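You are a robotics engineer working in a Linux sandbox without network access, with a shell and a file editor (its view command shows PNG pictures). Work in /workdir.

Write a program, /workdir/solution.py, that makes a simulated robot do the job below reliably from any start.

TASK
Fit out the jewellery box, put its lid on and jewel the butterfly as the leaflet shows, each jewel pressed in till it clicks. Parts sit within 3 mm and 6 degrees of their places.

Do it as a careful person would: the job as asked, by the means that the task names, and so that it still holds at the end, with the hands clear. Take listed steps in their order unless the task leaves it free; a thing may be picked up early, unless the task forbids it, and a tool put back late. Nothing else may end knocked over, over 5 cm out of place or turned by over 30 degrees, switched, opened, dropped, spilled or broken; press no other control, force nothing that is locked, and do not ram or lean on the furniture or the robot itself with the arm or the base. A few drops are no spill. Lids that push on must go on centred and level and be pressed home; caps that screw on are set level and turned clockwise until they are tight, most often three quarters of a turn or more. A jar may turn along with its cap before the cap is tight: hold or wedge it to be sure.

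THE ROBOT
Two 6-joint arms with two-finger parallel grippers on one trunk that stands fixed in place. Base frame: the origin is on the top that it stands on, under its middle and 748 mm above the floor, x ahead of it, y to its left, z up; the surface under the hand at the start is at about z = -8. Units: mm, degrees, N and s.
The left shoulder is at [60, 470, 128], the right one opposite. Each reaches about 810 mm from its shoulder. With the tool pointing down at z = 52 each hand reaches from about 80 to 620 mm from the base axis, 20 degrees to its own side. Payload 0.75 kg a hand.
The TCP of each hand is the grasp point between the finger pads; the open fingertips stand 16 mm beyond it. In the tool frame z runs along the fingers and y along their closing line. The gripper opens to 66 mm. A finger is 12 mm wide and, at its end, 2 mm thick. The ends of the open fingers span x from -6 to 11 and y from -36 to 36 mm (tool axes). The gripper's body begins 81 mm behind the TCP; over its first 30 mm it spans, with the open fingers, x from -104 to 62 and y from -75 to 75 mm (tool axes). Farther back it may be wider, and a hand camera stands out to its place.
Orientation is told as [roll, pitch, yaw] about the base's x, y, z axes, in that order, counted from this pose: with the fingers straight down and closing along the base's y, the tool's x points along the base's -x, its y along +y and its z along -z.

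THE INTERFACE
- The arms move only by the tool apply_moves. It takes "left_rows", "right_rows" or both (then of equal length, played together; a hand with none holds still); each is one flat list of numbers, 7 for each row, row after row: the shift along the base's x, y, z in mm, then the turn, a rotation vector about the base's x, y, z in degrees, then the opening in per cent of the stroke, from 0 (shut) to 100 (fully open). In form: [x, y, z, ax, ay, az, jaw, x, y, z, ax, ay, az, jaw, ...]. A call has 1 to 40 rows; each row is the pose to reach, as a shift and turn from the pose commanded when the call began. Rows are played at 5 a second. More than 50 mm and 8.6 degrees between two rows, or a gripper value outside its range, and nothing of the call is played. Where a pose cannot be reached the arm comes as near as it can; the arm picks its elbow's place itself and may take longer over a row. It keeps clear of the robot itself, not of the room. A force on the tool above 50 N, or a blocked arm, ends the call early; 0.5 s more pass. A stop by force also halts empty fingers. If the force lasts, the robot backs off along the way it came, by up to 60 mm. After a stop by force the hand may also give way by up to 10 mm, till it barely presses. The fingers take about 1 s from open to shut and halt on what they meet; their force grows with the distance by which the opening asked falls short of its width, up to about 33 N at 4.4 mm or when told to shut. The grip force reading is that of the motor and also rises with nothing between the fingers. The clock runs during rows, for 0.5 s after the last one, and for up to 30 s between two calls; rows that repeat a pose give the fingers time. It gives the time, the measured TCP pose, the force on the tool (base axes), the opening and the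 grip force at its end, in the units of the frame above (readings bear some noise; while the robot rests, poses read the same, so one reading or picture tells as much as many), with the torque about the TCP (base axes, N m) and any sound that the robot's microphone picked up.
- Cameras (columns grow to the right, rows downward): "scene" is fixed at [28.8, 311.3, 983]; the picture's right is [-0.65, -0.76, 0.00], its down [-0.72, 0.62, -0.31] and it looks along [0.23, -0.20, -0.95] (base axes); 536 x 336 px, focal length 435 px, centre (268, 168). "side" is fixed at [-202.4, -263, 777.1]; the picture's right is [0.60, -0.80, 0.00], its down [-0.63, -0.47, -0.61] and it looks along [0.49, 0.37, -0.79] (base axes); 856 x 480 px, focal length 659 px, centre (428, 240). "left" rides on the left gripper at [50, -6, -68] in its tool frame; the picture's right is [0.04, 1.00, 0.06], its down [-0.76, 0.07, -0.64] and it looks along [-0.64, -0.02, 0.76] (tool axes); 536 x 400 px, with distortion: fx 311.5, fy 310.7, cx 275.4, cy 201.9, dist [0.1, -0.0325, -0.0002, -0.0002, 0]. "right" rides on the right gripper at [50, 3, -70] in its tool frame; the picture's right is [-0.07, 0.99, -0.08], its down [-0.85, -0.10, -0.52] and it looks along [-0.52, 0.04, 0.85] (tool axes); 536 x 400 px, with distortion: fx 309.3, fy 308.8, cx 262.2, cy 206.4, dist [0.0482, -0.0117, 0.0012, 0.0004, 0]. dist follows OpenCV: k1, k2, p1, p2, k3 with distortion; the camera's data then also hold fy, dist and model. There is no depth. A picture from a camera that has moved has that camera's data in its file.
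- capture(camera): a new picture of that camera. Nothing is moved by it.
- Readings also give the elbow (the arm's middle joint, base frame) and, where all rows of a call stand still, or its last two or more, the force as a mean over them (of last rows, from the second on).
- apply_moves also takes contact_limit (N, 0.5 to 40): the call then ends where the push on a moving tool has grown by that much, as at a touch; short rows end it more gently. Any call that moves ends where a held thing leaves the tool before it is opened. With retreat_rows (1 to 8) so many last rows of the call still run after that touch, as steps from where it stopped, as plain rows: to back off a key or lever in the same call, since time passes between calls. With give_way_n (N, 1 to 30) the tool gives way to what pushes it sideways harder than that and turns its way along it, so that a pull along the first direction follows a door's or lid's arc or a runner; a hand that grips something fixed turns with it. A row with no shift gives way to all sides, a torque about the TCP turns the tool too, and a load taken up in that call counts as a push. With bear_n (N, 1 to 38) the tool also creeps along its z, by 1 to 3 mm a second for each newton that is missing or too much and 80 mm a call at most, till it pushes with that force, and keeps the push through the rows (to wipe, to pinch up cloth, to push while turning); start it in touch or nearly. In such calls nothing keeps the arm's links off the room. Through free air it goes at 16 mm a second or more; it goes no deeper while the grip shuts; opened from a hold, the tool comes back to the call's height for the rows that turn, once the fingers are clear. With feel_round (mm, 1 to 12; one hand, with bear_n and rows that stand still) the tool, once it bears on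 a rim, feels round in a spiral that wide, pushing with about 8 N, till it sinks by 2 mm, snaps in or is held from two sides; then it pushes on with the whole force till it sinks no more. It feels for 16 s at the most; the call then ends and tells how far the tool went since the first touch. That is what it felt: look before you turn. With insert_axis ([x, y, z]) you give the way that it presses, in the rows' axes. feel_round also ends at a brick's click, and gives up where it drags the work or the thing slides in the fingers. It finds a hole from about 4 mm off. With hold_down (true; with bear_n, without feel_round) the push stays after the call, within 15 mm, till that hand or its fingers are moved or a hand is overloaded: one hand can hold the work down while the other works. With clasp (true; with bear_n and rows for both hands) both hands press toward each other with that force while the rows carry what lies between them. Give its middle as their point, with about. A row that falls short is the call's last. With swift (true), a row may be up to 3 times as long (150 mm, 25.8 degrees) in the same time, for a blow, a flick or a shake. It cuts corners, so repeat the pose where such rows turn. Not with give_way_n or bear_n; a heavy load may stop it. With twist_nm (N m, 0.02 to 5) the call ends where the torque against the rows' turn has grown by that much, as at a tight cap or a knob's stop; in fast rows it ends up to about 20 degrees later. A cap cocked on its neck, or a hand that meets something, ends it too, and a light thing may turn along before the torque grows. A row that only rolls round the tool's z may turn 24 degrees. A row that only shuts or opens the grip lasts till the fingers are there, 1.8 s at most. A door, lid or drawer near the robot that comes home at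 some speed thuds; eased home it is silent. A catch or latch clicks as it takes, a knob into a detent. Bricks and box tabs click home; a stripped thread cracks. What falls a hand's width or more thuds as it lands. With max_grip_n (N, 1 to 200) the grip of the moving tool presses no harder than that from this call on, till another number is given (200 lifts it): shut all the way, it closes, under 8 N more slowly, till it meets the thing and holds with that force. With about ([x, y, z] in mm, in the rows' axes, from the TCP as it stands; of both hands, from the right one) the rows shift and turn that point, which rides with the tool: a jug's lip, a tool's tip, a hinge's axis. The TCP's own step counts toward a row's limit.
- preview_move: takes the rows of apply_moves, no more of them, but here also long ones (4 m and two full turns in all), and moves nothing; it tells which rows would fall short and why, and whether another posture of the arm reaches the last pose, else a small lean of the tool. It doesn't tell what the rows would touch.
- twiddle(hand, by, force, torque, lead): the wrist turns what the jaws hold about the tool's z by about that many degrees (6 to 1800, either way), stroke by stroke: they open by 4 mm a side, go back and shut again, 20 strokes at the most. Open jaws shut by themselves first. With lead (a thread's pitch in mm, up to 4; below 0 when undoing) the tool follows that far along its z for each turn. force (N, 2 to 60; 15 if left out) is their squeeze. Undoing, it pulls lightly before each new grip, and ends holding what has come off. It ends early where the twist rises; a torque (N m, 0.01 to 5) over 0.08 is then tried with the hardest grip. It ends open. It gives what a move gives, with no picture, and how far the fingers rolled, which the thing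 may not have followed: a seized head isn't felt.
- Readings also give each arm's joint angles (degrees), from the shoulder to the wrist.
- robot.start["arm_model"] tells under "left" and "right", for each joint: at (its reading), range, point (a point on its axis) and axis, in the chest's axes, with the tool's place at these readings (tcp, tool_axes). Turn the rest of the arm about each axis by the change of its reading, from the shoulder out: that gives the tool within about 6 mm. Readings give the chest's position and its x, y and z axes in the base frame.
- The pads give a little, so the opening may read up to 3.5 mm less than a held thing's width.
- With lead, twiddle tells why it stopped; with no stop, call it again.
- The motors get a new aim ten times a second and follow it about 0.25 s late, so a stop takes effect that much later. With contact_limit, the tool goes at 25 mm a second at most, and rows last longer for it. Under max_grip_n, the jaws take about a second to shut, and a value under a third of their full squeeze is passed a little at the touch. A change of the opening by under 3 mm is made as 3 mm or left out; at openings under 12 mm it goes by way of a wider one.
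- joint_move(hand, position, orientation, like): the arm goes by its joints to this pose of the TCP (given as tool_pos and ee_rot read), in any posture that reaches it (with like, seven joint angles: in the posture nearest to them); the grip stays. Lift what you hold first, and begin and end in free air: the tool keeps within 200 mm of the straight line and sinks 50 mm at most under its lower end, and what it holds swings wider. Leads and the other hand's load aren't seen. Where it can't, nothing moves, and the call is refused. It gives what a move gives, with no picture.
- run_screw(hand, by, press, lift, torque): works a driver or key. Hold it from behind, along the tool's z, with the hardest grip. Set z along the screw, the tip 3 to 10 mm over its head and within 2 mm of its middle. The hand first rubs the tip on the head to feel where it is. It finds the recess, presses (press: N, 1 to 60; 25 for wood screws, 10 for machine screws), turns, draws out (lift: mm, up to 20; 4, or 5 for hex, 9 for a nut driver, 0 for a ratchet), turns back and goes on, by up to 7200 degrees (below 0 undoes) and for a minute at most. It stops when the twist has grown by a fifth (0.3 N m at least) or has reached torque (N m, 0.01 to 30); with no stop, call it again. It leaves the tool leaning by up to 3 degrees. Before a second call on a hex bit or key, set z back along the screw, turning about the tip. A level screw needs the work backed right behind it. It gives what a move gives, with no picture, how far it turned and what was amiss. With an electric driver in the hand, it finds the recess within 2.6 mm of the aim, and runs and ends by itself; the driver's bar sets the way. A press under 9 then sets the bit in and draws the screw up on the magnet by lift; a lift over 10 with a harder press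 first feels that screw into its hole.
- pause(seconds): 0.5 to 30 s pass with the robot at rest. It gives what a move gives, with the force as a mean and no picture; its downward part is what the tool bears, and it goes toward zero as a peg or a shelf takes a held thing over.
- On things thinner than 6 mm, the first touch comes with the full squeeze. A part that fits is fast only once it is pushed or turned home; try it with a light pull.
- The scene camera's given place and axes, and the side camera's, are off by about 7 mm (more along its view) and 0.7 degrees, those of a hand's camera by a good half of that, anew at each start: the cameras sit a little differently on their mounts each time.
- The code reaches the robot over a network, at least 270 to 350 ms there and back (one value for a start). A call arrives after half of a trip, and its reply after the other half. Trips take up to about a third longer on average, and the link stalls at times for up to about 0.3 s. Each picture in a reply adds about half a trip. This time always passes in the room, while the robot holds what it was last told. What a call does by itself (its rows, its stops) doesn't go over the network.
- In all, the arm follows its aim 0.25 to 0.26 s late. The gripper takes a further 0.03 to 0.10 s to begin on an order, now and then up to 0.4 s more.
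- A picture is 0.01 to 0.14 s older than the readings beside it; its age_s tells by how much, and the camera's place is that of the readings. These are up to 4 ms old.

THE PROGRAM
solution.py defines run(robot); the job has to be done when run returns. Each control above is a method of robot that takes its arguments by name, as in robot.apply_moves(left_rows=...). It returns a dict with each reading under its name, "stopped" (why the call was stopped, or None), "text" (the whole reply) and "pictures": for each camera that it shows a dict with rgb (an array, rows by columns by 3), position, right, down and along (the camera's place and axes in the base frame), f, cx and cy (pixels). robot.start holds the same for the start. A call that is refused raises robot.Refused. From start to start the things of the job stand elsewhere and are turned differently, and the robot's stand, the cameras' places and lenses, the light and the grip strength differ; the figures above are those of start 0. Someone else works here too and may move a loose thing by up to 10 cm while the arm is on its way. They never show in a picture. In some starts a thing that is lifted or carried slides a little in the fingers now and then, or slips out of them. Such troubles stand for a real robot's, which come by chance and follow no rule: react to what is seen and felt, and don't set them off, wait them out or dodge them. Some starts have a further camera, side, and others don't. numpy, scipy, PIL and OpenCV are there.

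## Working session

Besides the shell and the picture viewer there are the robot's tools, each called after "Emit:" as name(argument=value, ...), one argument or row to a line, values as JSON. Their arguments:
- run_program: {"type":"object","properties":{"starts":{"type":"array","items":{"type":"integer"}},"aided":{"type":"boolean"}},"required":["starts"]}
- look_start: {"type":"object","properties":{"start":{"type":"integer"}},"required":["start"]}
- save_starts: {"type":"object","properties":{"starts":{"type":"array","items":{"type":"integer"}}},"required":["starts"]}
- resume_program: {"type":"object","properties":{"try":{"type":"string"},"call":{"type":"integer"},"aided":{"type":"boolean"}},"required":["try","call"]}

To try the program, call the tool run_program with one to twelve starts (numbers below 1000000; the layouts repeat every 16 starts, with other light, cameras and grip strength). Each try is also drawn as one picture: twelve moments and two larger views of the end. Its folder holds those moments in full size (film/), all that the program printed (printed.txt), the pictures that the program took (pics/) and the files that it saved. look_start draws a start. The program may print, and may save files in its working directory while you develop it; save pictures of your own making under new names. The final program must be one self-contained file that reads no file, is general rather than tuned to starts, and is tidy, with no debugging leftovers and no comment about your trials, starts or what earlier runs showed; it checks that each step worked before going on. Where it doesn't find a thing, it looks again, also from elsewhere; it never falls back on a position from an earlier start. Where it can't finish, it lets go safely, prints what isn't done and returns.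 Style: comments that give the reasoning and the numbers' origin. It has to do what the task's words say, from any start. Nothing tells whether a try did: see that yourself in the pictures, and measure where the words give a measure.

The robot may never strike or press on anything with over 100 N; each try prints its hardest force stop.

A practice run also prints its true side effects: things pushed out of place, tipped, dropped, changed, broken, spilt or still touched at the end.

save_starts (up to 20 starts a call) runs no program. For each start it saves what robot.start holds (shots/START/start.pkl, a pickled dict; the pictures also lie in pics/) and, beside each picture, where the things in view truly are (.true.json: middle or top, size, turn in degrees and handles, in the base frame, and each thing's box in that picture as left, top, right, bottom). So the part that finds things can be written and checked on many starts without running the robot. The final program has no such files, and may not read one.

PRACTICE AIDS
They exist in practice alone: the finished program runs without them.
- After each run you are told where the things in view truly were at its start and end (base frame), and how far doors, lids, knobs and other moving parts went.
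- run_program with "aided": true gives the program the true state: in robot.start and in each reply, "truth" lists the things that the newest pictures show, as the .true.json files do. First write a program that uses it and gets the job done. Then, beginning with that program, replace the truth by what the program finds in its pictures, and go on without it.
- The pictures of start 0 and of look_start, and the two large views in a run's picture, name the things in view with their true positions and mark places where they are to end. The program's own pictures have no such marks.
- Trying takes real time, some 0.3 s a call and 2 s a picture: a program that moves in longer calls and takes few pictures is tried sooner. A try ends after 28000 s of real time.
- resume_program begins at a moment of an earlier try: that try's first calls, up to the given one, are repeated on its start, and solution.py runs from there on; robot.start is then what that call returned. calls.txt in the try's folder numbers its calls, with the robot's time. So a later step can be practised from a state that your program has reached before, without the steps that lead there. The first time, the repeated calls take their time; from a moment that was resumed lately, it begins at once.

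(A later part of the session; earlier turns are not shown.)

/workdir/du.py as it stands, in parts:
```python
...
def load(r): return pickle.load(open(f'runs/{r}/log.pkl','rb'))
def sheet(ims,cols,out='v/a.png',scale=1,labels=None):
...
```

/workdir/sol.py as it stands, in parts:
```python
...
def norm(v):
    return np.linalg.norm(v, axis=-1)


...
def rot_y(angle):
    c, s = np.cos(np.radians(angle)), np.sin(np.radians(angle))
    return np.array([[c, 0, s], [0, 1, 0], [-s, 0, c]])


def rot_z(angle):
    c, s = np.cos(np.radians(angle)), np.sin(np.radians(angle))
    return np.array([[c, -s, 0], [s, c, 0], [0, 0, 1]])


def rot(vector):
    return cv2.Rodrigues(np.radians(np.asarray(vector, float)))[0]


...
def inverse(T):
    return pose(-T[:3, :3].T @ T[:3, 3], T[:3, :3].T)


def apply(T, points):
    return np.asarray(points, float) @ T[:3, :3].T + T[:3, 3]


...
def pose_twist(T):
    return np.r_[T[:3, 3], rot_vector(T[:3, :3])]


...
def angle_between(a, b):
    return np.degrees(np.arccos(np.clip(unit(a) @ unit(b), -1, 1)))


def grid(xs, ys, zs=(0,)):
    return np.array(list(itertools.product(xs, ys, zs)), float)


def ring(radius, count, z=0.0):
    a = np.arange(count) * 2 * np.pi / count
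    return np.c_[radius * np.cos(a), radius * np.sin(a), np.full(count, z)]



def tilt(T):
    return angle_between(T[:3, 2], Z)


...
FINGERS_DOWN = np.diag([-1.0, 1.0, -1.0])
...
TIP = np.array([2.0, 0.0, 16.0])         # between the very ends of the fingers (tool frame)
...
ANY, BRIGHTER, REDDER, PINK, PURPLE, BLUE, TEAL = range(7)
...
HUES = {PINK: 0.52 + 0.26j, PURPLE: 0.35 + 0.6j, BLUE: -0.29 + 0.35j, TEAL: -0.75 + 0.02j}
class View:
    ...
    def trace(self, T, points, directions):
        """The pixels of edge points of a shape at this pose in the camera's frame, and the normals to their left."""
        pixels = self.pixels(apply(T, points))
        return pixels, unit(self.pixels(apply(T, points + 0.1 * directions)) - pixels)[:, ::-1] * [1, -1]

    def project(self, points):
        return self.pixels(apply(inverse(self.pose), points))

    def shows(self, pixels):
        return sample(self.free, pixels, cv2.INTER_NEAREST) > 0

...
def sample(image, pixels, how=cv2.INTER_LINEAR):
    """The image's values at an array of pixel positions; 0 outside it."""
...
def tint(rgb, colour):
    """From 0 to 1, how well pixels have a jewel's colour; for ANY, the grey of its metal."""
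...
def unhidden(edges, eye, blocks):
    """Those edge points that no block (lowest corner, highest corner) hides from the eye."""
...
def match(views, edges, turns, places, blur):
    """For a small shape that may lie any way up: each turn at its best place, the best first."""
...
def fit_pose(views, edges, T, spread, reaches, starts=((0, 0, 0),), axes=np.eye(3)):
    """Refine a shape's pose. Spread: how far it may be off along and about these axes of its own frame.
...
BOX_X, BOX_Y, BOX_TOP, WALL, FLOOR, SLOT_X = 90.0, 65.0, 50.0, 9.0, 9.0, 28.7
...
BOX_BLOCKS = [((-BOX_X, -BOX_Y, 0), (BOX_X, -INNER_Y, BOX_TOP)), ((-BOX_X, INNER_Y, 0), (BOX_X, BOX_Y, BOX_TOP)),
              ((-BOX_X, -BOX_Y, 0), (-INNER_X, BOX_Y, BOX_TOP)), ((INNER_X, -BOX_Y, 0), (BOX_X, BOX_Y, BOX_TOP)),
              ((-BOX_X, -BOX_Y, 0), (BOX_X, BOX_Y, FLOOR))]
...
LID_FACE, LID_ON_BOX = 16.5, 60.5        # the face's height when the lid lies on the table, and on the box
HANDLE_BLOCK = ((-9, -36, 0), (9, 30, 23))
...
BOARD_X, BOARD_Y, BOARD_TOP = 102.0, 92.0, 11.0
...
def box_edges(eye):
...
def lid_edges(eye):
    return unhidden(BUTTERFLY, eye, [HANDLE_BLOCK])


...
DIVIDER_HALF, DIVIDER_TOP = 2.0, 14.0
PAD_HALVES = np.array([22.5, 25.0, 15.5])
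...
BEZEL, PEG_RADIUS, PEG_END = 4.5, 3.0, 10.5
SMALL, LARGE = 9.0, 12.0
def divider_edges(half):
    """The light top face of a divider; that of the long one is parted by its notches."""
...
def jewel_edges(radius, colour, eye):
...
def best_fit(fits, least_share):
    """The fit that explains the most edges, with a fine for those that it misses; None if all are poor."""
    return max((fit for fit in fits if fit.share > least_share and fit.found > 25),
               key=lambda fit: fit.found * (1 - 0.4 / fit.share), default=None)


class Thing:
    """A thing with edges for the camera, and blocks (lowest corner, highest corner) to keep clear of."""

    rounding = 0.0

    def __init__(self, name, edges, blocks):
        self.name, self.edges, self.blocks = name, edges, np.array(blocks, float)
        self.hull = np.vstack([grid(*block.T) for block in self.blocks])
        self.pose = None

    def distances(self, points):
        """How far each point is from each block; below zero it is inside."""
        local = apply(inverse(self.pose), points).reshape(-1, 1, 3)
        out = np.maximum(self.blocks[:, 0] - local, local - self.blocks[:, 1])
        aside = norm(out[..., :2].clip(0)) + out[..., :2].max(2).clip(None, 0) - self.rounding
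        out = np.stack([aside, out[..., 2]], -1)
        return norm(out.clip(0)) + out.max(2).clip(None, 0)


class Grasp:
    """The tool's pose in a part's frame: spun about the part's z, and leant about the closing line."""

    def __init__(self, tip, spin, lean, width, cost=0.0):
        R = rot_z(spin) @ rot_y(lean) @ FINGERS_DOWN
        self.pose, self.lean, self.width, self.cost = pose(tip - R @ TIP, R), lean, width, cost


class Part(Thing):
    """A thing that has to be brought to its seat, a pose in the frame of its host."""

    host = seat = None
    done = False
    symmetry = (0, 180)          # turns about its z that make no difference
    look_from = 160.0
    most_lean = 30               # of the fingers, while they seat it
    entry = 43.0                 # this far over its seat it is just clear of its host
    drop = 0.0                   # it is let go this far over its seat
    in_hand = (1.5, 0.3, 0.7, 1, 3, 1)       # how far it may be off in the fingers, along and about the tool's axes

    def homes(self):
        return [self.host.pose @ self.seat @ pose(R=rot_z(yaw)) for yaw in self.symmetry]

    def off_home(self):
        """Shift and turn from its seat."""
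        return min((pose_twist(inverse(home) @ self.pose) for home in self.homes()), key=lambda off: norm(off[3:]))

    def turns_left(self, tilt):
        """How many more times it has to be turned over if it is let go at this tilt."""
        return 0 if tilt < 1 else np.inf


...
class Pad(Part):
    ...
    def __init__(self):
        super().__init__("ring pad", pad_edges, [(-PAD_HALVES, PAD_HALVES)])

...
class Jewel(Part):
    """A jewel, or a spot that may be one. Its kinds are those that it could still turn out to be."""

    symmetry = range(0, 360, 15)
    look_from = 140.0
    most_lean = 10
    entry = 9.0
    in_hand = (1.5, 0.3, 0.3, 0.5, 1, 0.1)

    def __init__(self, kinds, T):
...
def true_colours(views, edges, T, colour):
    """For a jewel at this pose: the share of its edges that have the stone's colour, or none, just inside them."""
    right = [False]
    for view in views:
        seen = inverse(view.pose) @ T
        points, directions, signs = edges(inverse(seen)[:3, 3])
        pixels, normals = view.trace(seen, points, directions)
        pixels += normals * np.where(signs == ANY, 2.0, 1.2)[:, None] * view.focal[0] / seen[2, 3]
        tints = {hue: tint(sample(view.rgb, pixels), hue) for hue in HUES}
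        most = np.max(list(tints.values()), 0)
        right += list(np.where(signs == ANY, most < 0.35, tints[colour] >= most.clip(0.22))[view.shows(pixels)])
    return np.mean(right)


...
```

```bash
cd /workdir && ls runs/016_start25 runs/016_start25/film; cat runs/015_start4/printed.txt | cut -c1-230 | head -60
```

```text
runs/016_start25:
calls.txt
film
film.png
log.pkl
pics
printed.txt
solution.py

runs/016_start25/film:
00_0s.png
01_17s.png
02_37s.png
03_55s.png
04_72s.png
05_94s.png
06_105s.png
07_136s.png
08_165s.png
09_189s.png
10_230s.png
11_270s.png
[-1.06 -0.16 -0.06  0.17 -0.04 -0.14] 0.984822934232715
MARK 237 
down 248 tip [217.38  43.35   7.78] [-0.46 -0.32  0.17  0.11 -0.13  0.03] gap 36.0 0.0 F [0.9, -2.9, 5.3] [([221.0, 47.0, 8.0], -59.0, 0), ([298.0, 177.0, 3.0], -121.0, 0)] ['stops so far: 1, the hardest at 50 N']
shut 250 tip [216.71  43.53   6.92] [ 0.12 -0.14  1.04  0.12  0.17  0.13] gap 16.2 33.0 F [-0.8, -0.2, 3.6] [([221.0, 45.0, 8.0], -60.0, 0), ([298.0, 177.0, 3.0], -121.0, 0)] ['stops so far: 1, the hardest at 50 N']
up 252 tip [216.62  43.95  44.5 ]  gap 16.2 33.0 F [-0.5, -0.1, -7.9] [([221.0, 46.0, 46.0], -60.0, 0), ([298.0, 177.0, 3.0], -121.0, 0)] ['stops so far: 1, the hardest at 50 N']
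over 256 tip [239.67 296.47  67.24] [-0.44  0.36 -9.78 -0.01 -0.07 -0.24] gap 16.2 32.5 F [2.0, 0.1, 5.3] [([243.0, 299.0, 66.0], -63.0, 0), ([298.0, 177.0, 3.0], -121.0, 0)] ['stops so far: 1, the hardest at 50 N']
in 258 tip [239.18 296.79  64.65] [ 0.05  0.65 -7.19 -0.01  0.02 -0.05] gap 16.2 33.1 F [-3.3, 2.9, 13.5] [([242.0, 299.0, 63.0], -63.0, 0), ([298.0, 177.0, 3.0], -121.0, 0)] ['stops so far: 1, the hardest at 50 N']
in 260 tip [239.4  296.6   64.54] [-0.15  0.47 -7.08 -0.01 -0.08 -0.05] gap 16.2 33.4 F [-5.0, 4.7, 21.4] [([243.0, 299.0, 63.0], -63.0, 0), ([298.0, 177.0, 3.0], -121.0, 0)] ['stops so far: 1, the hardest at 50 N']
in 262 tip [239.5  296.51  64.54] [-0.26  0.38 -7.08 -0.01 -0.08  0.05] gap 15.8 33.1 F [-2.1, 4.0, 30.0] [([243.0, 299.0, 63.0], -63.0, 0), ([298.0, 177.0, 3.0], -121.0, 0)] ['stops so far: 1, the hardest at 50 N']
F3 263 tip [239.56 296.37  64.43] [-0.27  0.3  -6.98  0.18 -0.29  0.05] gap 15.8 33.0 F [-3.6, 4.3, 36.9]  ['stops so far: 1, the hardest at 50 N']
F6 264 tip [239.59 296.39  64.42] [-0.27  0.31 -6.97  0.18 -0.39  0.25] gap 15.8 32.2 F [-6.6, 8.0, 37.7]  ['stops so far: 1, the hardest at 50 N']
F9 265 tip [239.61 296.29  64.41] [-0.26  0.22 -6.96  0.17 -0.49  0.24] gap 15.8 33.0 F [-5.5, 5.9, 40.3]  ['stops so far: 1, the hardest at 50 N']
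F0 266 tip [239.71 296.29  64.41] [-0.37  0.23 -6.96  0.17 -0.49  0.24] gap 15.8 32.9 F [-8.7, 8.7, 28.8]  ['stops so far: 1, the hardest at 50 N']
open 268 tip [239.79 296.58  64.52] [-0.46  0.52 -7.07  0.18 -0.39  0.25] gap 34.0 0.0 F [-4.1, 4.8, -1.0] [([240.0, 298.0, 59.0], -64.0, 0), ([298.0, 177.0, 3.0], -121.0, 0)] ['stops so far: 1, the hardest at 50 N']
off 271 tip [238.23 296.32  96.81] [  1.     0.15 -39.35   0.04  -0.11  -0.18] gap 66.0 0.1 F [-1.0, 0.3, -0.8] [([240.0, 298.0, 59.0], -64.0, 0), ([298.0, 177.0, 3.0], -121.0, 0)] ['stops so far: 1, the hardest at 50 N']
MARK 271 
down 280 tip [295.18 173.17   2.86] [-0.18  0.2   0.09  0.19  0.02  0.04] gap 36.0 0.0 F [1.7, -1.9, 4.5] [([240.0, 298.0, 59.0], -64.0, 0), ([298.0, 177.0, 3.0], -121.0, 0)] ['stops so far: 1, the hardest at 50 N']
shut 282 tip [295.61 173.6    2.45] [-0.57  0.6   0.5   0.08 -0.08  0.03] gap 16.2 33.0 F [1.8, -2.6, 5.0] [([240.0, 298.0, 59.0], -64.0, 0), ([298.0, 176.0, 3.0], -120.0, 1)] ['stops so far: 1, the hardest at 50 N']
up 284 tip [295.73 172.99  41.72]  gap 16.2 33.0 F [-1.5, 0.4, -8.1] [([240.0, 298.0, 59.0], -64.0, 0), ([298.0, 176.0, 42.0], -120.0, 1)] ['stops so far: 1, the hardest at 50 N']
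over 290 tip [299.32 293.26  66.11] [-0.15  0.62 -8.7  -0.02 -0.11 -0.43] gap 16.2 32.7 F [1.3, -1.2, 5.1] [([240.0, 298.0, 59.0], -64.0, 0), ([301.0, 296.0, 67.0], -123.0, 1)] ['stops so far: 1, the hardest at 50 N']
in 292 tip [299.78 292.97  62.71] [-0.6   0.37 -5.3   0.07 -0.22 -0.34] gap 16.2 33.0 F [1.5, -1.2, 5.4] [([240.0, 298.0, 59.0], -64.0, 0), ([301.0, 296.0, 63.0], -123.0, 1)] ['stops so far: 1, the hardest at 50 N']
in 294 tip [299.68 292.99  62.01] [-0.5   0.38 -4.6   0.07 -0.22 -0.15] gap 16.2 33.1 F [-0.5, -0.7, 11.6] [([240.0, 298.0, 59.0], -64.0, 0), ([301.0, 296.0, 62.0], -123.0, 1)] ['stops so far: 1, the hardest at 50 N']
in 296 tip [299.4  292.23  58.21] [-0.27 -0.4  -0.8   0.06 -0.23 -0.07] gap 16.2 32.9 F [0.3, -0.8, 6.0] [([241.0, 298.0, 59.0], -64.0, 0), ([301.0, 295.0, 59.0], -123.0, 1)] ['stops so far: 1, the hardest at 50 N']
F3 297 tip [299.38 292.22  57.72] [-0.28 -0.4  -0.31  0.06 -0.13 -0.07] gap 16.2 32.7 F [4.5, -4.1, 9.2]  ['stops so far: 1, the hardest at 50 N']
F6 298 tip [299.09 292.33  56.72] [ 0.02 -0.31  0.69  0.06 -0.13 -0.07] gap 16.2 32.9 F [3.1, -2.9, 13.3]  ['heard: snap', 'stops so far: 1, the hardest at 50 N']
F9 299 tip [299.09 292.38  56.65] [ 0.   -0.22  0.77  0.27 -0.05  0.03] gap 16.2 33.0 F [3.0, -3.7, 14.9]  ['stops so far: 1, the hardest at 50 N']
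F12 300 tip [299.09 292.38  56.65] [ 0.   -0.22  0.77  0.27 -0.05  0.03] gap 16.2 32.8 F [-2.0, 0.9, 17.4]  ['stops so far: 1, the hardest at 50 N']
F16 301 tip [299.09 292.38  56.65] [ 0.   -0.22  0.77  0.27 -0.05  0.03] gap 16.2 32.9 F [-0.5, -0.2, 26.0]  ['stops so far: 1, the hardest at 50 N']
F20 302 tip [299.09 292.37  56.65] [ 0.   -0.22  0.77  0.27 -0.04 -0.07] gap 16.2 33.1 F [-4.1, 2.9, 26.3]  ['stops so far: 1, the hardest at 50 N']
F24 303 tip [299.08 292.4   56.54] [ 0.01 -0.22  0.88  0.16 -0.04 -0.07] gap 16.2 32.8 F [-4.5, 3.0, 31.5]  ['stops so far: 1, the hardest at 50 N']
F0 304 tip [299.08 292.4   56.74] [ 0.01 -0.22  0.68  0.17 -0.04  0.03] gap 16.2 32.7 F [-3.2, 2.4, 1.3]  ['stops so far: 1, the hardest at 50 N']
open 306 tip [299.29 292.75  56.72] [-0.15  0.09  0.7  -0.04 -0.13 -0.17] gap 34.3 0.1 F [1.0, -0.4, 1.9] [([240.0, 298.0, 59.0], -64.0, 0), ([300.0, 295.0, 57.0], -123.0, 0)] ['stops so far: 1, the hardest at 50 N']
off 309 tip [298.87 292.98  97.28] [  0.26   0.23 -39.86  -0.26  -0.05  -0.18] gap 66.0 0.0 F [2.7, -2.2, 2.6] [([240.0, 298.0, 59.0], -64.0, 0), ([300.0, 295.0, 57.0], -123.0, 0)] ['stops so far: 1, the hardest at 50 N']
MARK 309 
down 323 tip [199.12 177.47   2.95] [-0.03 -0.42 -0.01 -0.06 -0.17  0.25] gap 36.0 0.1 F [0.2, -1.8, 5.4] [([202.0, 181.0, 4.0], 103.0, 0), ([354.0, 182.0, 4.0], -94.0, 0)] ['stops so far: 1, the hardest at 50 N']
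shut 325 tip [199.18 177.43   2.98] [-0.14 -0.43 -0.03  0.05  0.03  0.35] gap 22.1 32.5 F [0.3, -2.3, 5.3] [([202.0, 179.0, 4.0], 103.0, 1), ([354.0, 182.0, 4.0], -94.0, 0)] ['stops so far: 1, the hardest at 50 N']
up 327 tip [199.04 178.64  42.14]  gap 22.1 33.1 F [0.0, 0.4, -8.7] [([202.0, 180.0, 43.0], 103.0, 1), ([354.0, 182.0, 4.0], -94.0, 0)] ['stops so far: 1, the hardest at 50 N']
over 332 tip [205.78 279.99  66.  ] [ 0.46 -0.04 -8.47  0.07 -0.14  0.26] gap 22.1 32.6 F [0.3, 0.3, 3.2] [([208.0, 282.0, 66.0], 100.0, 1), ([354.0, 182.0, 4.0], -94.0, 0)] ['stops so far: 1, the hardest at 50 N']
in 334 tip [206.76 280.34  63.32] [-0.55  0.3  -5.78 -0.12  0.06  0.35] gap 22.1 33.3 F [0.3, -2.0, 4.8] [([209.0, 282.0, 64.0], 100.0, 1), ([354.0, 182.0, 4.0], -94.0, 0)] ['stops so far: 1, the hardest at 50 N']
in 336 tip [205.98 279.87  60.92] [ 0.21 -0.21 -3.38 -0.13  0.06  0.44] gap 22.1 32.4 F [0.1, -1.1, 5.1] [([208.0, 282.0, 62.0], 100.0, 1), ([354.0, 182.0, 4.0], -94.0, 0)] ['stops so far: 1, the hardest at 50 N']
in 338 tip [206.14 280.23  58.21] [ 0.1   0.2  -0.68 -0.04 -0.05  0.02] gap 22.1 33.0 F [0.2, -1.3, 6.2] [([208.0, 282.0, 59.0], 100.0, 1), ([354.0, 182.0, 4.0], -94.0, 0)] ['stops so far: 1, the hardest at 50 N']
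F3 339 tip [206.04 280.23  57.82] [ 0.19  0.19 -0.28 -0.04 -0.05 -0.08] gap 22.1 33.0 F [0.1, -1.6, 8.7]  ['stops so far: 1, the hardest at 50 N']
F6 340 tip [205.82 280.18  56.75] [0.36 0.18 0.79 0.17 0.14 0.12] gap 22.1 33.4 F [0.7, -4.0, 11.5]  ['heard: snap', 'stops so far: 1, the hardest at 50 N']
F9 341 tip [205.82 280.17  56.75] [0.36 0.17 0.79 0.17 0.14 0.02] gap 22.1 33.0 F [2.0, -1.2, 15.6]  ['stops so far: 1, the hardest at 50 N']
F12 342 tip [205.81 280.2   56.75] [0.37 0.17 0.8  0.07 0.14 0.02] gap 22.1 32.9 F [0.1, -1.6, 19.0]  ['stops so far: 1, the hardest at 50 N']
F16 343 tip [205.81 280.2   56.65] [0.37 0.17 0.9  0.06 0.14 0.02] gap 22.1 33.3 F [0.4, -2.4, 23.8]  ['stops so far: 1, the hardest at 50 N']
F20 344 tip [205.81 280.2   56.65] [0.37 0.17 0.9  0.06 0.14 0.02] gap 22.1 33.7 F [-2.4, 1.9, 31.2]  ['stops so far: 1, the hardest at 50 N']
F24 345 tip [205.81 280.2   56.65] [0.37 0.17 0.9  0.06 0.14 0.02] gap 22.1 33.0 F [-3.1, 1.1, 35.2]  ['stops so far: 1, the hardest at 50 N']
F0 346 tip [205.81 280.19  56.75] [ 0.37  0.17  0.8   0.06  0.14 -0.08] gap 22.1 33.0 F [0.3, -2.8, 2.9]  ['stops so far: 1, the hardest at 50 N']
open 348 tip [205.6  280.07  56.76] [0.55 0.06 0.78 0.17 0.24 0.12] gap 34.3 0.1 F [-0.3, -2.0, -0.3] [([208.0, 282.0, 58.0], 100.0, 0), ([354.0, 182.0, 4.0], -94.0, 0)] ['stops so far: 1, the hardest at 50 N']
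off 351 tip [205.94 279.72  98.41] [  0.22  -0.28 -40.87   0.14   0.13   0.23] gap 66.0 0.1 F [-0.9, -0.2, 1.1] [([208.0, 282.0, 58.0], 100.0, 0), ([354.0, 182.0, 4.0], -94.0, 0)] ['stops so far: 1, the hardest at 50 N']
MARK 351 
......................................................................................................................................................................................................................................
```

```bash
cd /workdir && export OMP_NUM_THREADS=1 && cat > /tmp/a.py <<'E'
import sys; sys.path.insert(0,'/workdir')
from du import *
ims=[];L=[]
for r,sel in (('010_start4',None),('014_start4',None),('015_start4',None)):
    D=load(r); ls=[l for l in D['log'] if l['kind']=='look']
    print(r,[l['n'] for l in ls])
    idx={'010_start4':[1,4,5,6],'014_start4':[0,5,6],'015_start4':[2,3,6,7,8]}[r]
    for i in idx:
        ims.append(cv2.imdecode(ls[i]['pic']['rgb'],1)); L.append(r[:3]+' %d'%ls[i]['n'])
sheet(ims,4,labels=L,scale=.7)
E
python3 /tmp/a.py
```

```text
010_start4 [55, 58, 68, 70, 72, 79, 81, 83, 85, 87, 89, 91, 93, 96, 105, 115, 117, 119, 123, 125, 127, 129, 131, 133, 135, 137, 140, 151, 153, 155, 157, 168, 170, 172, 174, 176, 178, 180, 182]
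014_start4 [185, 187, 189, 192, 196, 198, 200, 202, 207, 209, 211, 213, 215, 217, 219, 221, 223, 225, 227]
015_start4 [235, 237, 240, 246, 248, 250, 252, 254, 256, 258, 260, 262, 268, 271, 274, 278, 280, 282, 284, 286, 290, 292, 294, 296, 306, 309, 312, 319, 323, 325, 327, 329, 332, 334, 336, 338, 348, 351]
```

View /workdir/v/a.png

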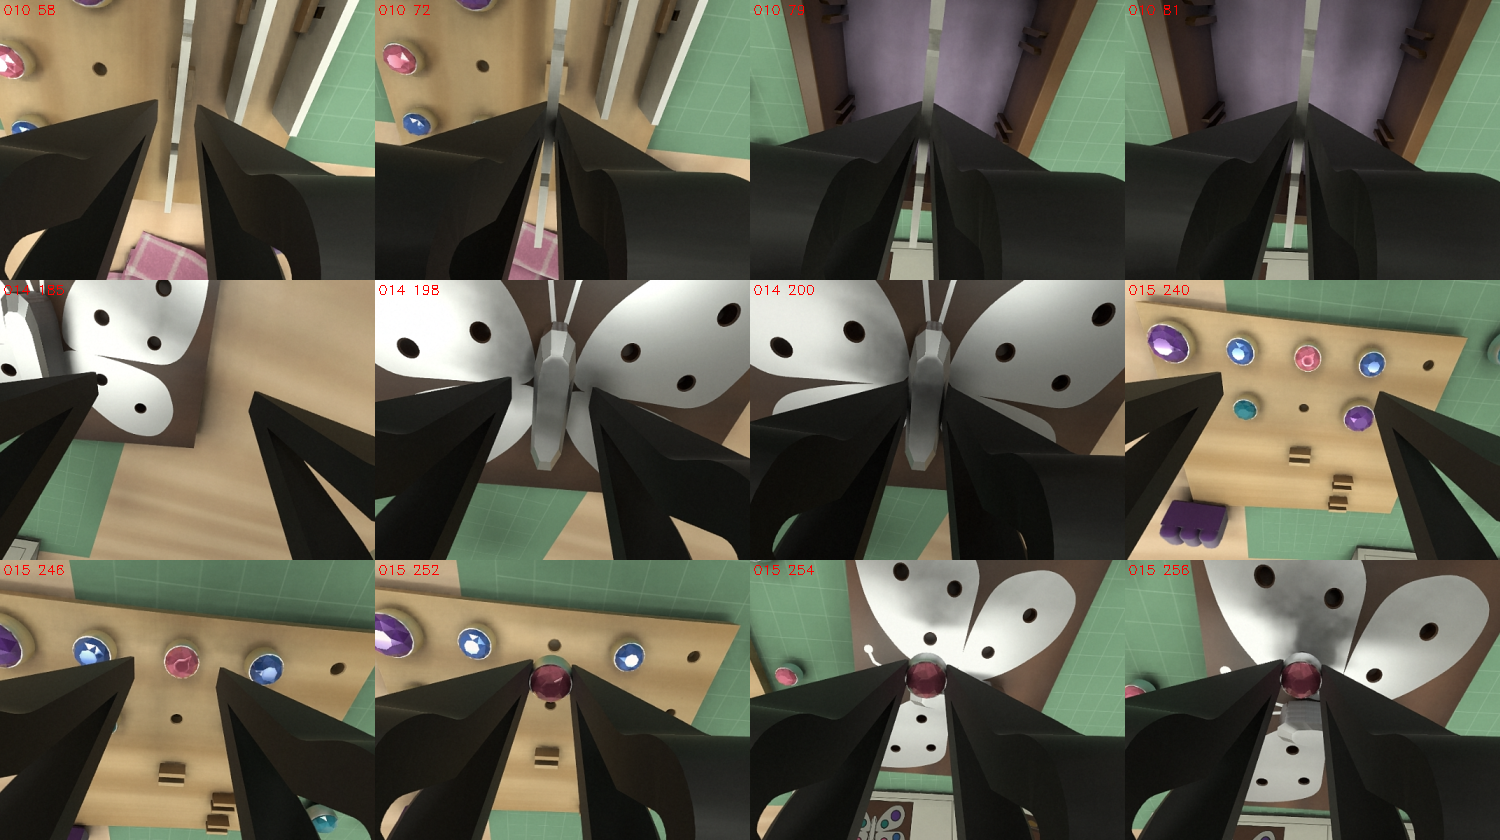

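```bash
cd /workdir && cp -r src src_ctx3 && cat > src/45_things.py <<'E'

# ---------------------------------------------------------------------------------------------
# The things on the bench: how each is recognised, gripped and seated.
# ---------------------------------------------------------------------------------------------

COARSE, FINE = (16, 10, 6, 3, 2, 2), (8, 5, 3, 2, 2)       # reaches of a fit, in pixels
JEWELS = {"small pink jewel": (SMALL, PINK), "small teal jewel": (SMALL, TEAL), "small blue jewel": (SMALL, BLUE),
          "large teal jewel": (LARGE, TEAL), "large purple jewel": (LARGE, PURPLE)}


def best_fit(fits, least_share):
    """The fit that explains the most edges, with a fine for those that it misses; None if all are poor."""
    return max((fit for fit in fits if fit.share > least_share and fit.found > 20),
               key=lambda fit: fit.found * (1 - 0.4 / fit.share), default=None)


class Thing:
    """A thing with edges for the camera, and blocks (lowest corner, highest corner) to keep clear of."""

    rounding = 0.0

    def __init__(self, name, blocks):
        self.name, self.blocks = name, np.array(blocks, float)
        self.hull = np.vstack([grid(*block.T) for block in self.blocks])
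        self.pose, self.lost = None, True
        self.guests = []         # the parts that are seated in it

    def bare(self, edges, eye):
        """Those of its edges that its guests do not hide."""
        hulls = [apply(part.seat, part.hull) for part in self.guests]
        return unhidden(edges, eye, [(hull.min(0) - 1, hull.max(0) + 1) for hull in hulls])

    def distances(self, points):
        """How far each point is from each block; below zero it is inside."""
        local = apply(inverse(self.pose), points).reshape(-1, 1, 3)
        out = np.maximum(self.blocks[:, 0] - local, local - self.blocks[:, 1])
        aside = norm(out[..., :2].clip(0)) + out[..., :2].max(2).clip(None, 0) - self.rounding
        out = np.stack([aside, out[..., 2]], -1)
        return norm(out.clip(0)) + out.max(2).clip(None, 0)

    def track(self, views, doubt):
        """Correct its place by about so many mm, and its yaw by half as many degrees. False if it is not there."""
        spread = np.array([1, 1, 0.3, 0.01, 0.01, 0.5]) * doubt
        fit = best_fit([fit_pose(views, self.edges, self.pose, spread, COARSE if doubt > 2 else FINE,
                                 axes=self.pose[:3, :3].T)], 0.6)
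        if fit:
            self.pose = fit.pose
        return bool(fit)


class Box(Thing):
    def __init__(self):
        super().__init__("box", BOX_BLOCKS)

    def edges(self, eye):
        return self.bare(box_edges(eye), eye)

    def clasp_votes(self, view):
        """Above zero if the picture shows the bright clasp on the -y wall or bare wood on the other."""
        votes = 0.0
        for side in (1, -1):
            wall = grid((-36, -30, -24, -6, 0, 6, 24, 30, 36), (-side * (BOX_Y + 1),), (31, 35, 39))
            pixels = view.project(apply(self.pose, wall))
            eye = apply(inverse(self.pose), view.pose[:3, 3]) - wall.mean(0)
            if angle_between(eye, -side * Y) < 75 and view.shows(pixels).all():
                left, middle, right = sample(view.rgb, pixels)[:, 1].reshape(3, -1).mean(1)
                votes += side * np.clip(2 * middle / (left + right + 1e-6) - 1.25, -0.2, 0.2)
        return votes


class Board(Thing):
    edges = staticmethod(board_edges)

    def __init__(self):
        super().__init__("board", [((-BOARD_X, -BOARD_Y, 0), (BOARD_X, BOARD_Y, BOARD_TOP))])


class Grasp:
    """The tool's pose in a part's frame: spun about the part's z, and leant about the closing line."""

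    def __init__(self, tip, spin, lean, width, cost=0.0):
        R = rot_z(spin) @ rot_y(lean) @ FINGERS_DOWN
        self.pose, self.lean, self.width, self.cost = pose(tip - R @ TIP, R), lean, width, cost


class Part(Thing):
    """A thing that has to be brought to its seat, a pose in the frame of its host."""

    host = seat = None
    pressed = False
    symmetry = (0, 180)          # turns about its z that make no difference
    look_from = 160.0
    most_lean = 30               # of the fingers, while they seat it
    entry = 43.0                 # this far over its seat it is just clear of its host
    guided = 24.0                # this far over its seat it has found its way in
    drop = 0.0                   # it is let go this far over its seat
    press = 16.0                 # N to push it home with
    in_hand = (1.5, 0.3, 0.7, 1, 3, 1)       # how far it may be off in the fingers, along and about the tool's axes
    leeway = (2.5, 2.5, 2.5, 4, 2, 3)        # how far it may be seen off its seat, along and about its own axes

    def __init__(self, name, blocks):
        super().__init__(name, blocks)
        self.kinds = [name]

    @property
    def done(self):
        return self.host is not None and self in self.host.guests

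    @property
    def pose(self):
        """Once it is seated, it and its host move as one."""
        return self.host.pose @ self.seat if self.done else self.loose_pose

    @pose.setter
    def pose(self, T):
        if self.done:
            self.host.pose = T @ inverse(self.seat)
        self.loose_pose = T

    def alike(self, T):
        return [T @ pose(R=rot_z(yaw)) for yaw in self.symmetry]

    def off_seat(self):
        """Shift and turn from its seat."""
        return min((pose_twist(inverse(T) @ self.pose) for T in self.alike(self.host.pose @ self.seat)),
                   key=lambda off: norm(off[3:]))

    def turns_left(self, tilt):
        """How many more times it has to be turned over if it is let go at this tilt."""
        return 0 if tilt < 1 else np.inf


class Divider(Part):
    look_from = 175.0

    def __init__(self, name, half):
        super().__init__(name, [np.outer((-1, 1), (half, DIVIDER_HALF, DIVIDER_TOP))])
        self.half = half

    def edges(self, eye):
        return divider_edges(self.half)

    def grasps(self):
        # Clear of the notches; 10 mm deep leaves the fingertips above the clips and the jewels.
        places = (0, 14, -14, 46, -46) if self.half > 70 else (16, -16, 28, -28)
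        return [Grasp((x, 0, DIVIDER_TOP - 10), 0, lean, 2 * DIVIDER_HALF, 0.25 * abs(x))
                for x in places for lean in range(-30, 31, 10)]

    def recognise(self, views):
        starts = [(x, y, 0, 0, pitch) for x, y, pitch in np.vstack([(0, 0, 0), 7 * np.eye(3), -7 * np.eye(3)])]
        return best_fit([fit_pose(views, self.edges, self.pose, (6, 6, 2, 0.1, 5, 4), COARSE, starts)], 0.8)


class Pad(Part):
    edges = staticmethod(pad_edges)
    most_lean = 20
    drop = 10.0                  # there is no room for the fingers beside it in its cell
    guided = drop + 3
    press = 0.0
    leeway = (2.3, 2.3, 3, 5, 5, 5)

    def __init__(self):
        super().__init__("ring pad", [(-PAD_HALVES, PAD_HALVES)])

    def grasps(self):
        found = []
        for spin, lean in itertools.product((0, 90), range(-180, 180, 10)):
            up = (rot_z(spin) @ rot_y(lean))[:, 2]
            surface = 1 / np.abs(up / PAD_HALVES).max()
            found.append(Grasp(up * (surface - 13), spin, lean, 2 * PAD_HALVES[0 if spin else 1]))
        return found

    def turns_left(self, tilt):
        return tilt / 40 if tilt < 30 else 1 + abs(tilt - 90) / 40 if tilt < 115 else np.inf

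    def recognise(self, views):
        places = grid(*[np.arange(-12.5, 13, 2.5)] * 2, (-11, -5, 0, 5, 11)) + self.pose[:3, 3]
        guesses = []
        for face, count in ((np.eye(3), 4), (rot_y(90), 3), (rot(X * 90), 3), (rot_y(180), 2)):
            guesses += match(views, pad_edges, [rot_z(yaw) @ face for yaw in range(0, 360, 11)], places, 1.5)[:count]
        return best_fit([fit_pose(views, pad_edges, T, (4, 4, 4, 10, 10, 10), COARSE) for T in guesses], 0.55)


class Lid(Part):
    symmetry = (0,)
    look_from = 220.0
    most_lean = 20
    entry, guided = 10.0, 3.5    # its lip is 6 mm deep
    press = 30.0
    in_hand = (2, 1, 2, 2, 3, 2)
    leeway = (8, 8, 2.5, 1.5, 1.2, 5)        # level and at this height, its lip can only be inside the box

    def __init__(self):
        super().__init__("lid", [((-BOX_X, -BOX_Y, -LID_FACE), (BOX_X, BOX_Y, 0)), HANDLE_BLOCK])

    def edges(self, eye):
        return self.bare(lid_edges(eye), eye)

    def grasps(self):
        return [Grasp(Z * (4 + abs(lean) / 12), spin, lean, 15) for spin in (90, 270) for lean in range(-20, 21, 10)]

    def recognise(self, views):
        return best_fit([fit_pose(views, self.edges, self.pose, (8, 8, 5, 4, 4, 4), (24,) + COARSE)], 0.75)


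class Jewel(Part):
    """A jewel, or a spot that may be one. Its kinds are those that it could still turn out to be."""

    symmetry = range(0, 360, 15)
    look_from = 140.0
    most_lean = 10
    entry, guided = 9.5, 3.5     # its peg is 6 mm long, and snaps in over the last 2 mm
    press = 36.0
    in_hand = (1.5, 0.3, 0.3, 0.5, 1, 0.1)
    leeway = (2.5, 2.5, 4, 6, 6, 180)

    def __init__(self, kinds, T):
        super().__init__("jewel", [((0, 0, -BEZEL), (0, 0, 2 * BEZEL))])
        self.pose, self.lost = T, False
        self.narrow_to(kinds)

    def narrow_to(self, kinds):
        self.kinds = kinds
        self.rounding, self.colour = max(JEWELS[kind] for kind in kinds)
        self.hull = np.vstack([ring(PEG_RADIUS - 0.5, 16, -PEG_END), ring(0.96 * self.rounding, 24, -BEZEL),
                               ring(self.rounding, 24, BEZEL), ring(self.rounding / 2, 8, BEZEL + self.rounding / 2)])

    def edges(self, eye):
        return jewel_edges(self.rounding, self.colour, eye)

    def grasps(self):
        # From above the tips stop short of the bezel's foot; from the side they go well past its widest part.
        return [Grasp(rot_y(lean)[:, 2] * -(1.7 + 2.3 * np.sin(np.radians(lean)) ** 2), 0, lean, 2 * self.rounding)
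                for lean in range(-180, 180, 5)]

    def turns_left(self, tilt):
        # Up to 55 degrees it falls onto peg and rim, up to 105 onto its side, and beyond that back onto its crown.
        return 0 if tilt < 1 else 1 + abs(tilt - 35) / 200 if tilt < 52 else 2 + (max(tilt - 95, 0) / 10) ** 2

    def recognise(self, views):
        places = grid(*[np.arange(-10.5, 11, 1.5)] * 2, (-6, -3, 0, 3)) + self.pose[:3, 3]
        fits = []
        for kind in self.kinds:
            radius, colour = JEWELS[kind]
            edges = partial(jewel_edges, radius, colour)
            # It stands, lies on peg and rim, leans on something, lies on its side or on its crown.
            for slant, loose in ((0, 0), (74 - 3.3 * radius, 3), (68, 5), (93, 2), (180, 0)):
                turns = [rot_z(yaw) @ rot_y(slant) for yaw in range(0, 360, 20 if loose else 360)]
                for T in match(views, edges, turns, places, 0.8)[:2]:
                    fit = fit_pose(views, edges, T, (3, 3, 2, 3 * loose + 0.01, loose + 0.01, 0.01), FINE)
                    fit.kind, fit.worth = kind, fit.share * true_colours(views, edges, fit.pose, colour)
                    fits.append(fit)
        fit = max(fits, key=lambda fit: fit.worth)
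        if fit.worth < 0.5 or fit.share < 0.65:
            return None
        # On its crown it shows only its size.
        self.narrow_to([kind for kind in self.kinds if JEWELS[kind][0] == JEWELS[fit.kind][0]]
                       if tilt(fit.pose) > 150 else [fit.kind])
        return fit


def true_colours(views, edges, T, colour):
    """For a jewel at this pose: the share of its edges that have the stone's colour, or none, just inside them."""
    right = [False]
    for view in views:
        seen = inverse(view.pose) @ T
        points, directions, signs = edges(inverse(seen)[:3, 3])
        pixels, normals = view.trace(seen, points, directions)
        pixels += normals * np.where(signs == ANY, 2.0, 1.2)[:, None] * view.focal[0] / seen[2, 3]
        tints = {hue: tint(sample(view.rgb, pixels), hue) for hue in HUES}
        most = np.max(list(tints.values()), 0)
        right += list(np.where(signs == ANY, most < 0.35, tints[colour] >= most.clip(0.22))[view.shows(pixels)])
    return np.mean(right)
E
cat t10.py t11.py t14.py | cut -c1-260
```

```text
from du import *; from sol import *; import sys,time
N={PINK:'pink',PURPLE:'purple',BLUE:'blue',TEAL:'teal',ANY:'jewel'}
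KINDS=[(SMALL,PINK),(SMALL,TEAL),(SMALL,BLUE),(LARGE,TEAL),(LARGE,PURPLE)]
TURNS=[rot_z(y)@rot_y(t) for t in (38,65,93) for y in range(0,360,20)]
def true_colours(views,edges,T,colour):
    good=[]
    for view in views:
        seen=inverse(view.pose)@T; points,directions,signs=edges(inverse(seen)[:3,3]); pixels,normals=view.trace(seen,points,directions)
        pixels=pixels+normals*np.where(signs==ANY,2.0,1.2)[:,None]*view.focal[0]/seen[2,3]; rgb=sample(view.rgb,pixels)
        most=np.max([tint(rgb,c) for c in HUES],0)
        good+=list(np.where(signs==ANY,most<.4,(tint(rgb,colour)>.3))[view.shows(pixels)])
    return np.mean(good+[0])
def recognise(vs,p,kinds):
    out=[]; g=np.arange(-7.5,8,1.5); places=grid(g,g,(-7,-5,-3,-.5))+p
    for r,c in kinds:
        e=partial(jewel_edges,r,c)
        for T in match(vs,e,TURNS,places,.6)[:2]+match(vs,e,[np.eye(3),rot_y(180)],places,.6):
            t=10 if 5<tilt(T)<175 else .1
            f=fit_pose(vs,e,T,(3,3,3,t,t,.1),(4,3,2,2)); f.kind=r,c; f.col=true_colours(vs,e,f.pose,c); f.q=f.share*f.col; out.append(f)
    return sorted(out,key=lambda f:-f.q)
if __name__=='__main__':
  for s in S16[int(sys.argv[1])::2]:
    b,V,D=replay('016_start%d'%s); W,tr,n0=world(b,D); vs=[v for v in V.values() if v.n>n0][:6]
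    c=np.mean([t['centre'] for t in tr if 'divider' in t['name']], 0) + (-45, -28, -10); t0=time.time()
    places=level_grid((*c[:2],b.table+16),2,220); flat=[top_down(v,places) for v in vs]; J=[t for t in tr if t['name'].endswith('jewel')]
    C=sorted([(k*(.7 if col==ANY else 1),p,col) for col in N for k,p in spots(flat,places,col,32)],key=lambda c:-c[0]); out=[]; used=[]
    for k,p,col in C:
        if any(norm(p-u)<15 for u in used) or len(used)>=13: continue
        used.append(p)
        ws=sorted([v for v in vs if v.shows(v.project(p+ring(10,6))).all()],key=lambda v:norm(v.pose[:3,3]-p))[:4]
        if not ws: continue
        F=recognise(ws,p,[kk for kk in KINDS if col in (ANY,kk[1])]); f=F[0]
        t=min(J,key=lambda t:norm((apply(W,t['centre'])-p)[:2])); ok=norm((apply(W,t['centre'])-p)[:2])<12
        right=ok and N[f.kind[1]] in t['name'] and (f.kind[0]==SMALL)==('small' in t['name']) and abs(tilt(f.pose)-t['tilt'])<12
        out.append('%.0f:%.0f/%.0f'%(100*k,100*f.share,100*f.col)+(('' if t['tilt']<3 else '[%d]'%t['tilt']) if right else '[%s %d as %s %.0f, n%d]'%(t['name'],t['tilt'],f.kind,tilt(f.pose),len(ws)) if ok else 'X'))
    print(s,' '.join(out),'%.1f'%(time.time()-t0))
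from du import *; from sol import *; import sys,time
ims=[];L=[]
for s in S16:
    b,V,D=replay('016_start%d'%s); W,tr,n0=world(b,D); vs=[v for v in V.values() if v.n>n0][:6]
    c=np.mean([t['centre'] for t in tr if 'divider' in t['name']], 0) + (-45, -28, -10); t0=time.time(); c[2]=b.table
    F=scan(vs,board_edges(0),c,130,np.arange(0,360,3),3)
    f=fit_pose(vs,board_edges,F[0][1],(4,4,1,.1,.1,3),(8,5,3,2)); print(s,'board',np.round([k for k,_ in F],2),f.pose[:3,3],heading(f.pose[:3,0]).round(1),'%.2f'%f.share,'%.1fs'%(time.time()-t0)); items=[(f.pose,board_edges)]
    for half in (80.5,55.5):
        t0=time.time(); e=divider_edges(half)
        F=scan(vs,e,c+Z*25,200,np.arange(0,180,2),2,count=3 if half>70 else 8); o=[]
        for k,T in F:
            f=fit_pose(vs,lambda eye:e,T,(4,3,2,.1,.5,2),(6,4,2,2)); t=min([t for t in tr if 'divider' in t['name']],key=lambda t:norm(apply(W,t['centre'])-f.pose[:3,3])); d=norm(apply(W,t['centre'])-f.pose[:3,3])
            o.append('%.2f/%.2f %s%.1f'%(k,f.share,t['name'][0],d))
        print('   ',half,' | '.join(o),'%.1fs'%(time.time()-t0))
    ims.append(draw(vs[3],items))
sheet(ims,4,scale=.8)
from du import *; from sol import *; import sys,time
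ims=[]
for s in S16:
    b,V,D=replay('016_start%d'%s); W,tr,n0=world(b,D); sv=[v for v in V.values() if v.n>n0][:6]
    t=[t for t in tr if 'pad' in t['name']][0]; p=apply(W,t['centre'])
    places=level_grid((*b.board.pose[:2,3],b.table+28),3,180); flat=[top_down(v,places) for v in sv]; C=sorted(spots(flat,places,PURPLE,80),key=lambda c:-c[0])
    vs=[v for v in V.values() if v.n>n0+11 and norm(v.project(p)-(268,135))<35][:2]; t0=time.time(); g=np.arange(-10,11,2.5); c=C[0][1]; out=[]
    for R in (np.eye(3),rot_y(90),rot(X*90),rot_y(180)):
        Ts=match(vs,pad_edges,[rot_z(y)@R for y in range(0,180 if R[2,2]**2>.5 else 360,10)],grid(g,g,(-12,-6,-1,5))+c,1.5)
        out.append(max((fit_pose(vs,pad_edges,T,(4,4,4,10,10,10),(14,10,6,4,2,2)) for T in Ts[:4]),key=lambda f:f.share))
    f=out[0]; print(s,np.round([k for k,_ in C[:3]],2),(c-p)[:2],'|',f.pose[:3,3]-p,'tilt %d %.1f'%(t['tilt'],tilt(f.pose)),'yaw %.1f'%wrap(heading(f.pose[:3,0])-t['yaw'],180),np.array([f.share for f in out]),'%.1fs'%(time.time()-t0))
    ims.append(crop(draw(vs[1],[(f.pose,pad_edges)],2,14),vs[1],p,170,2))
sheet(ims,5)
```

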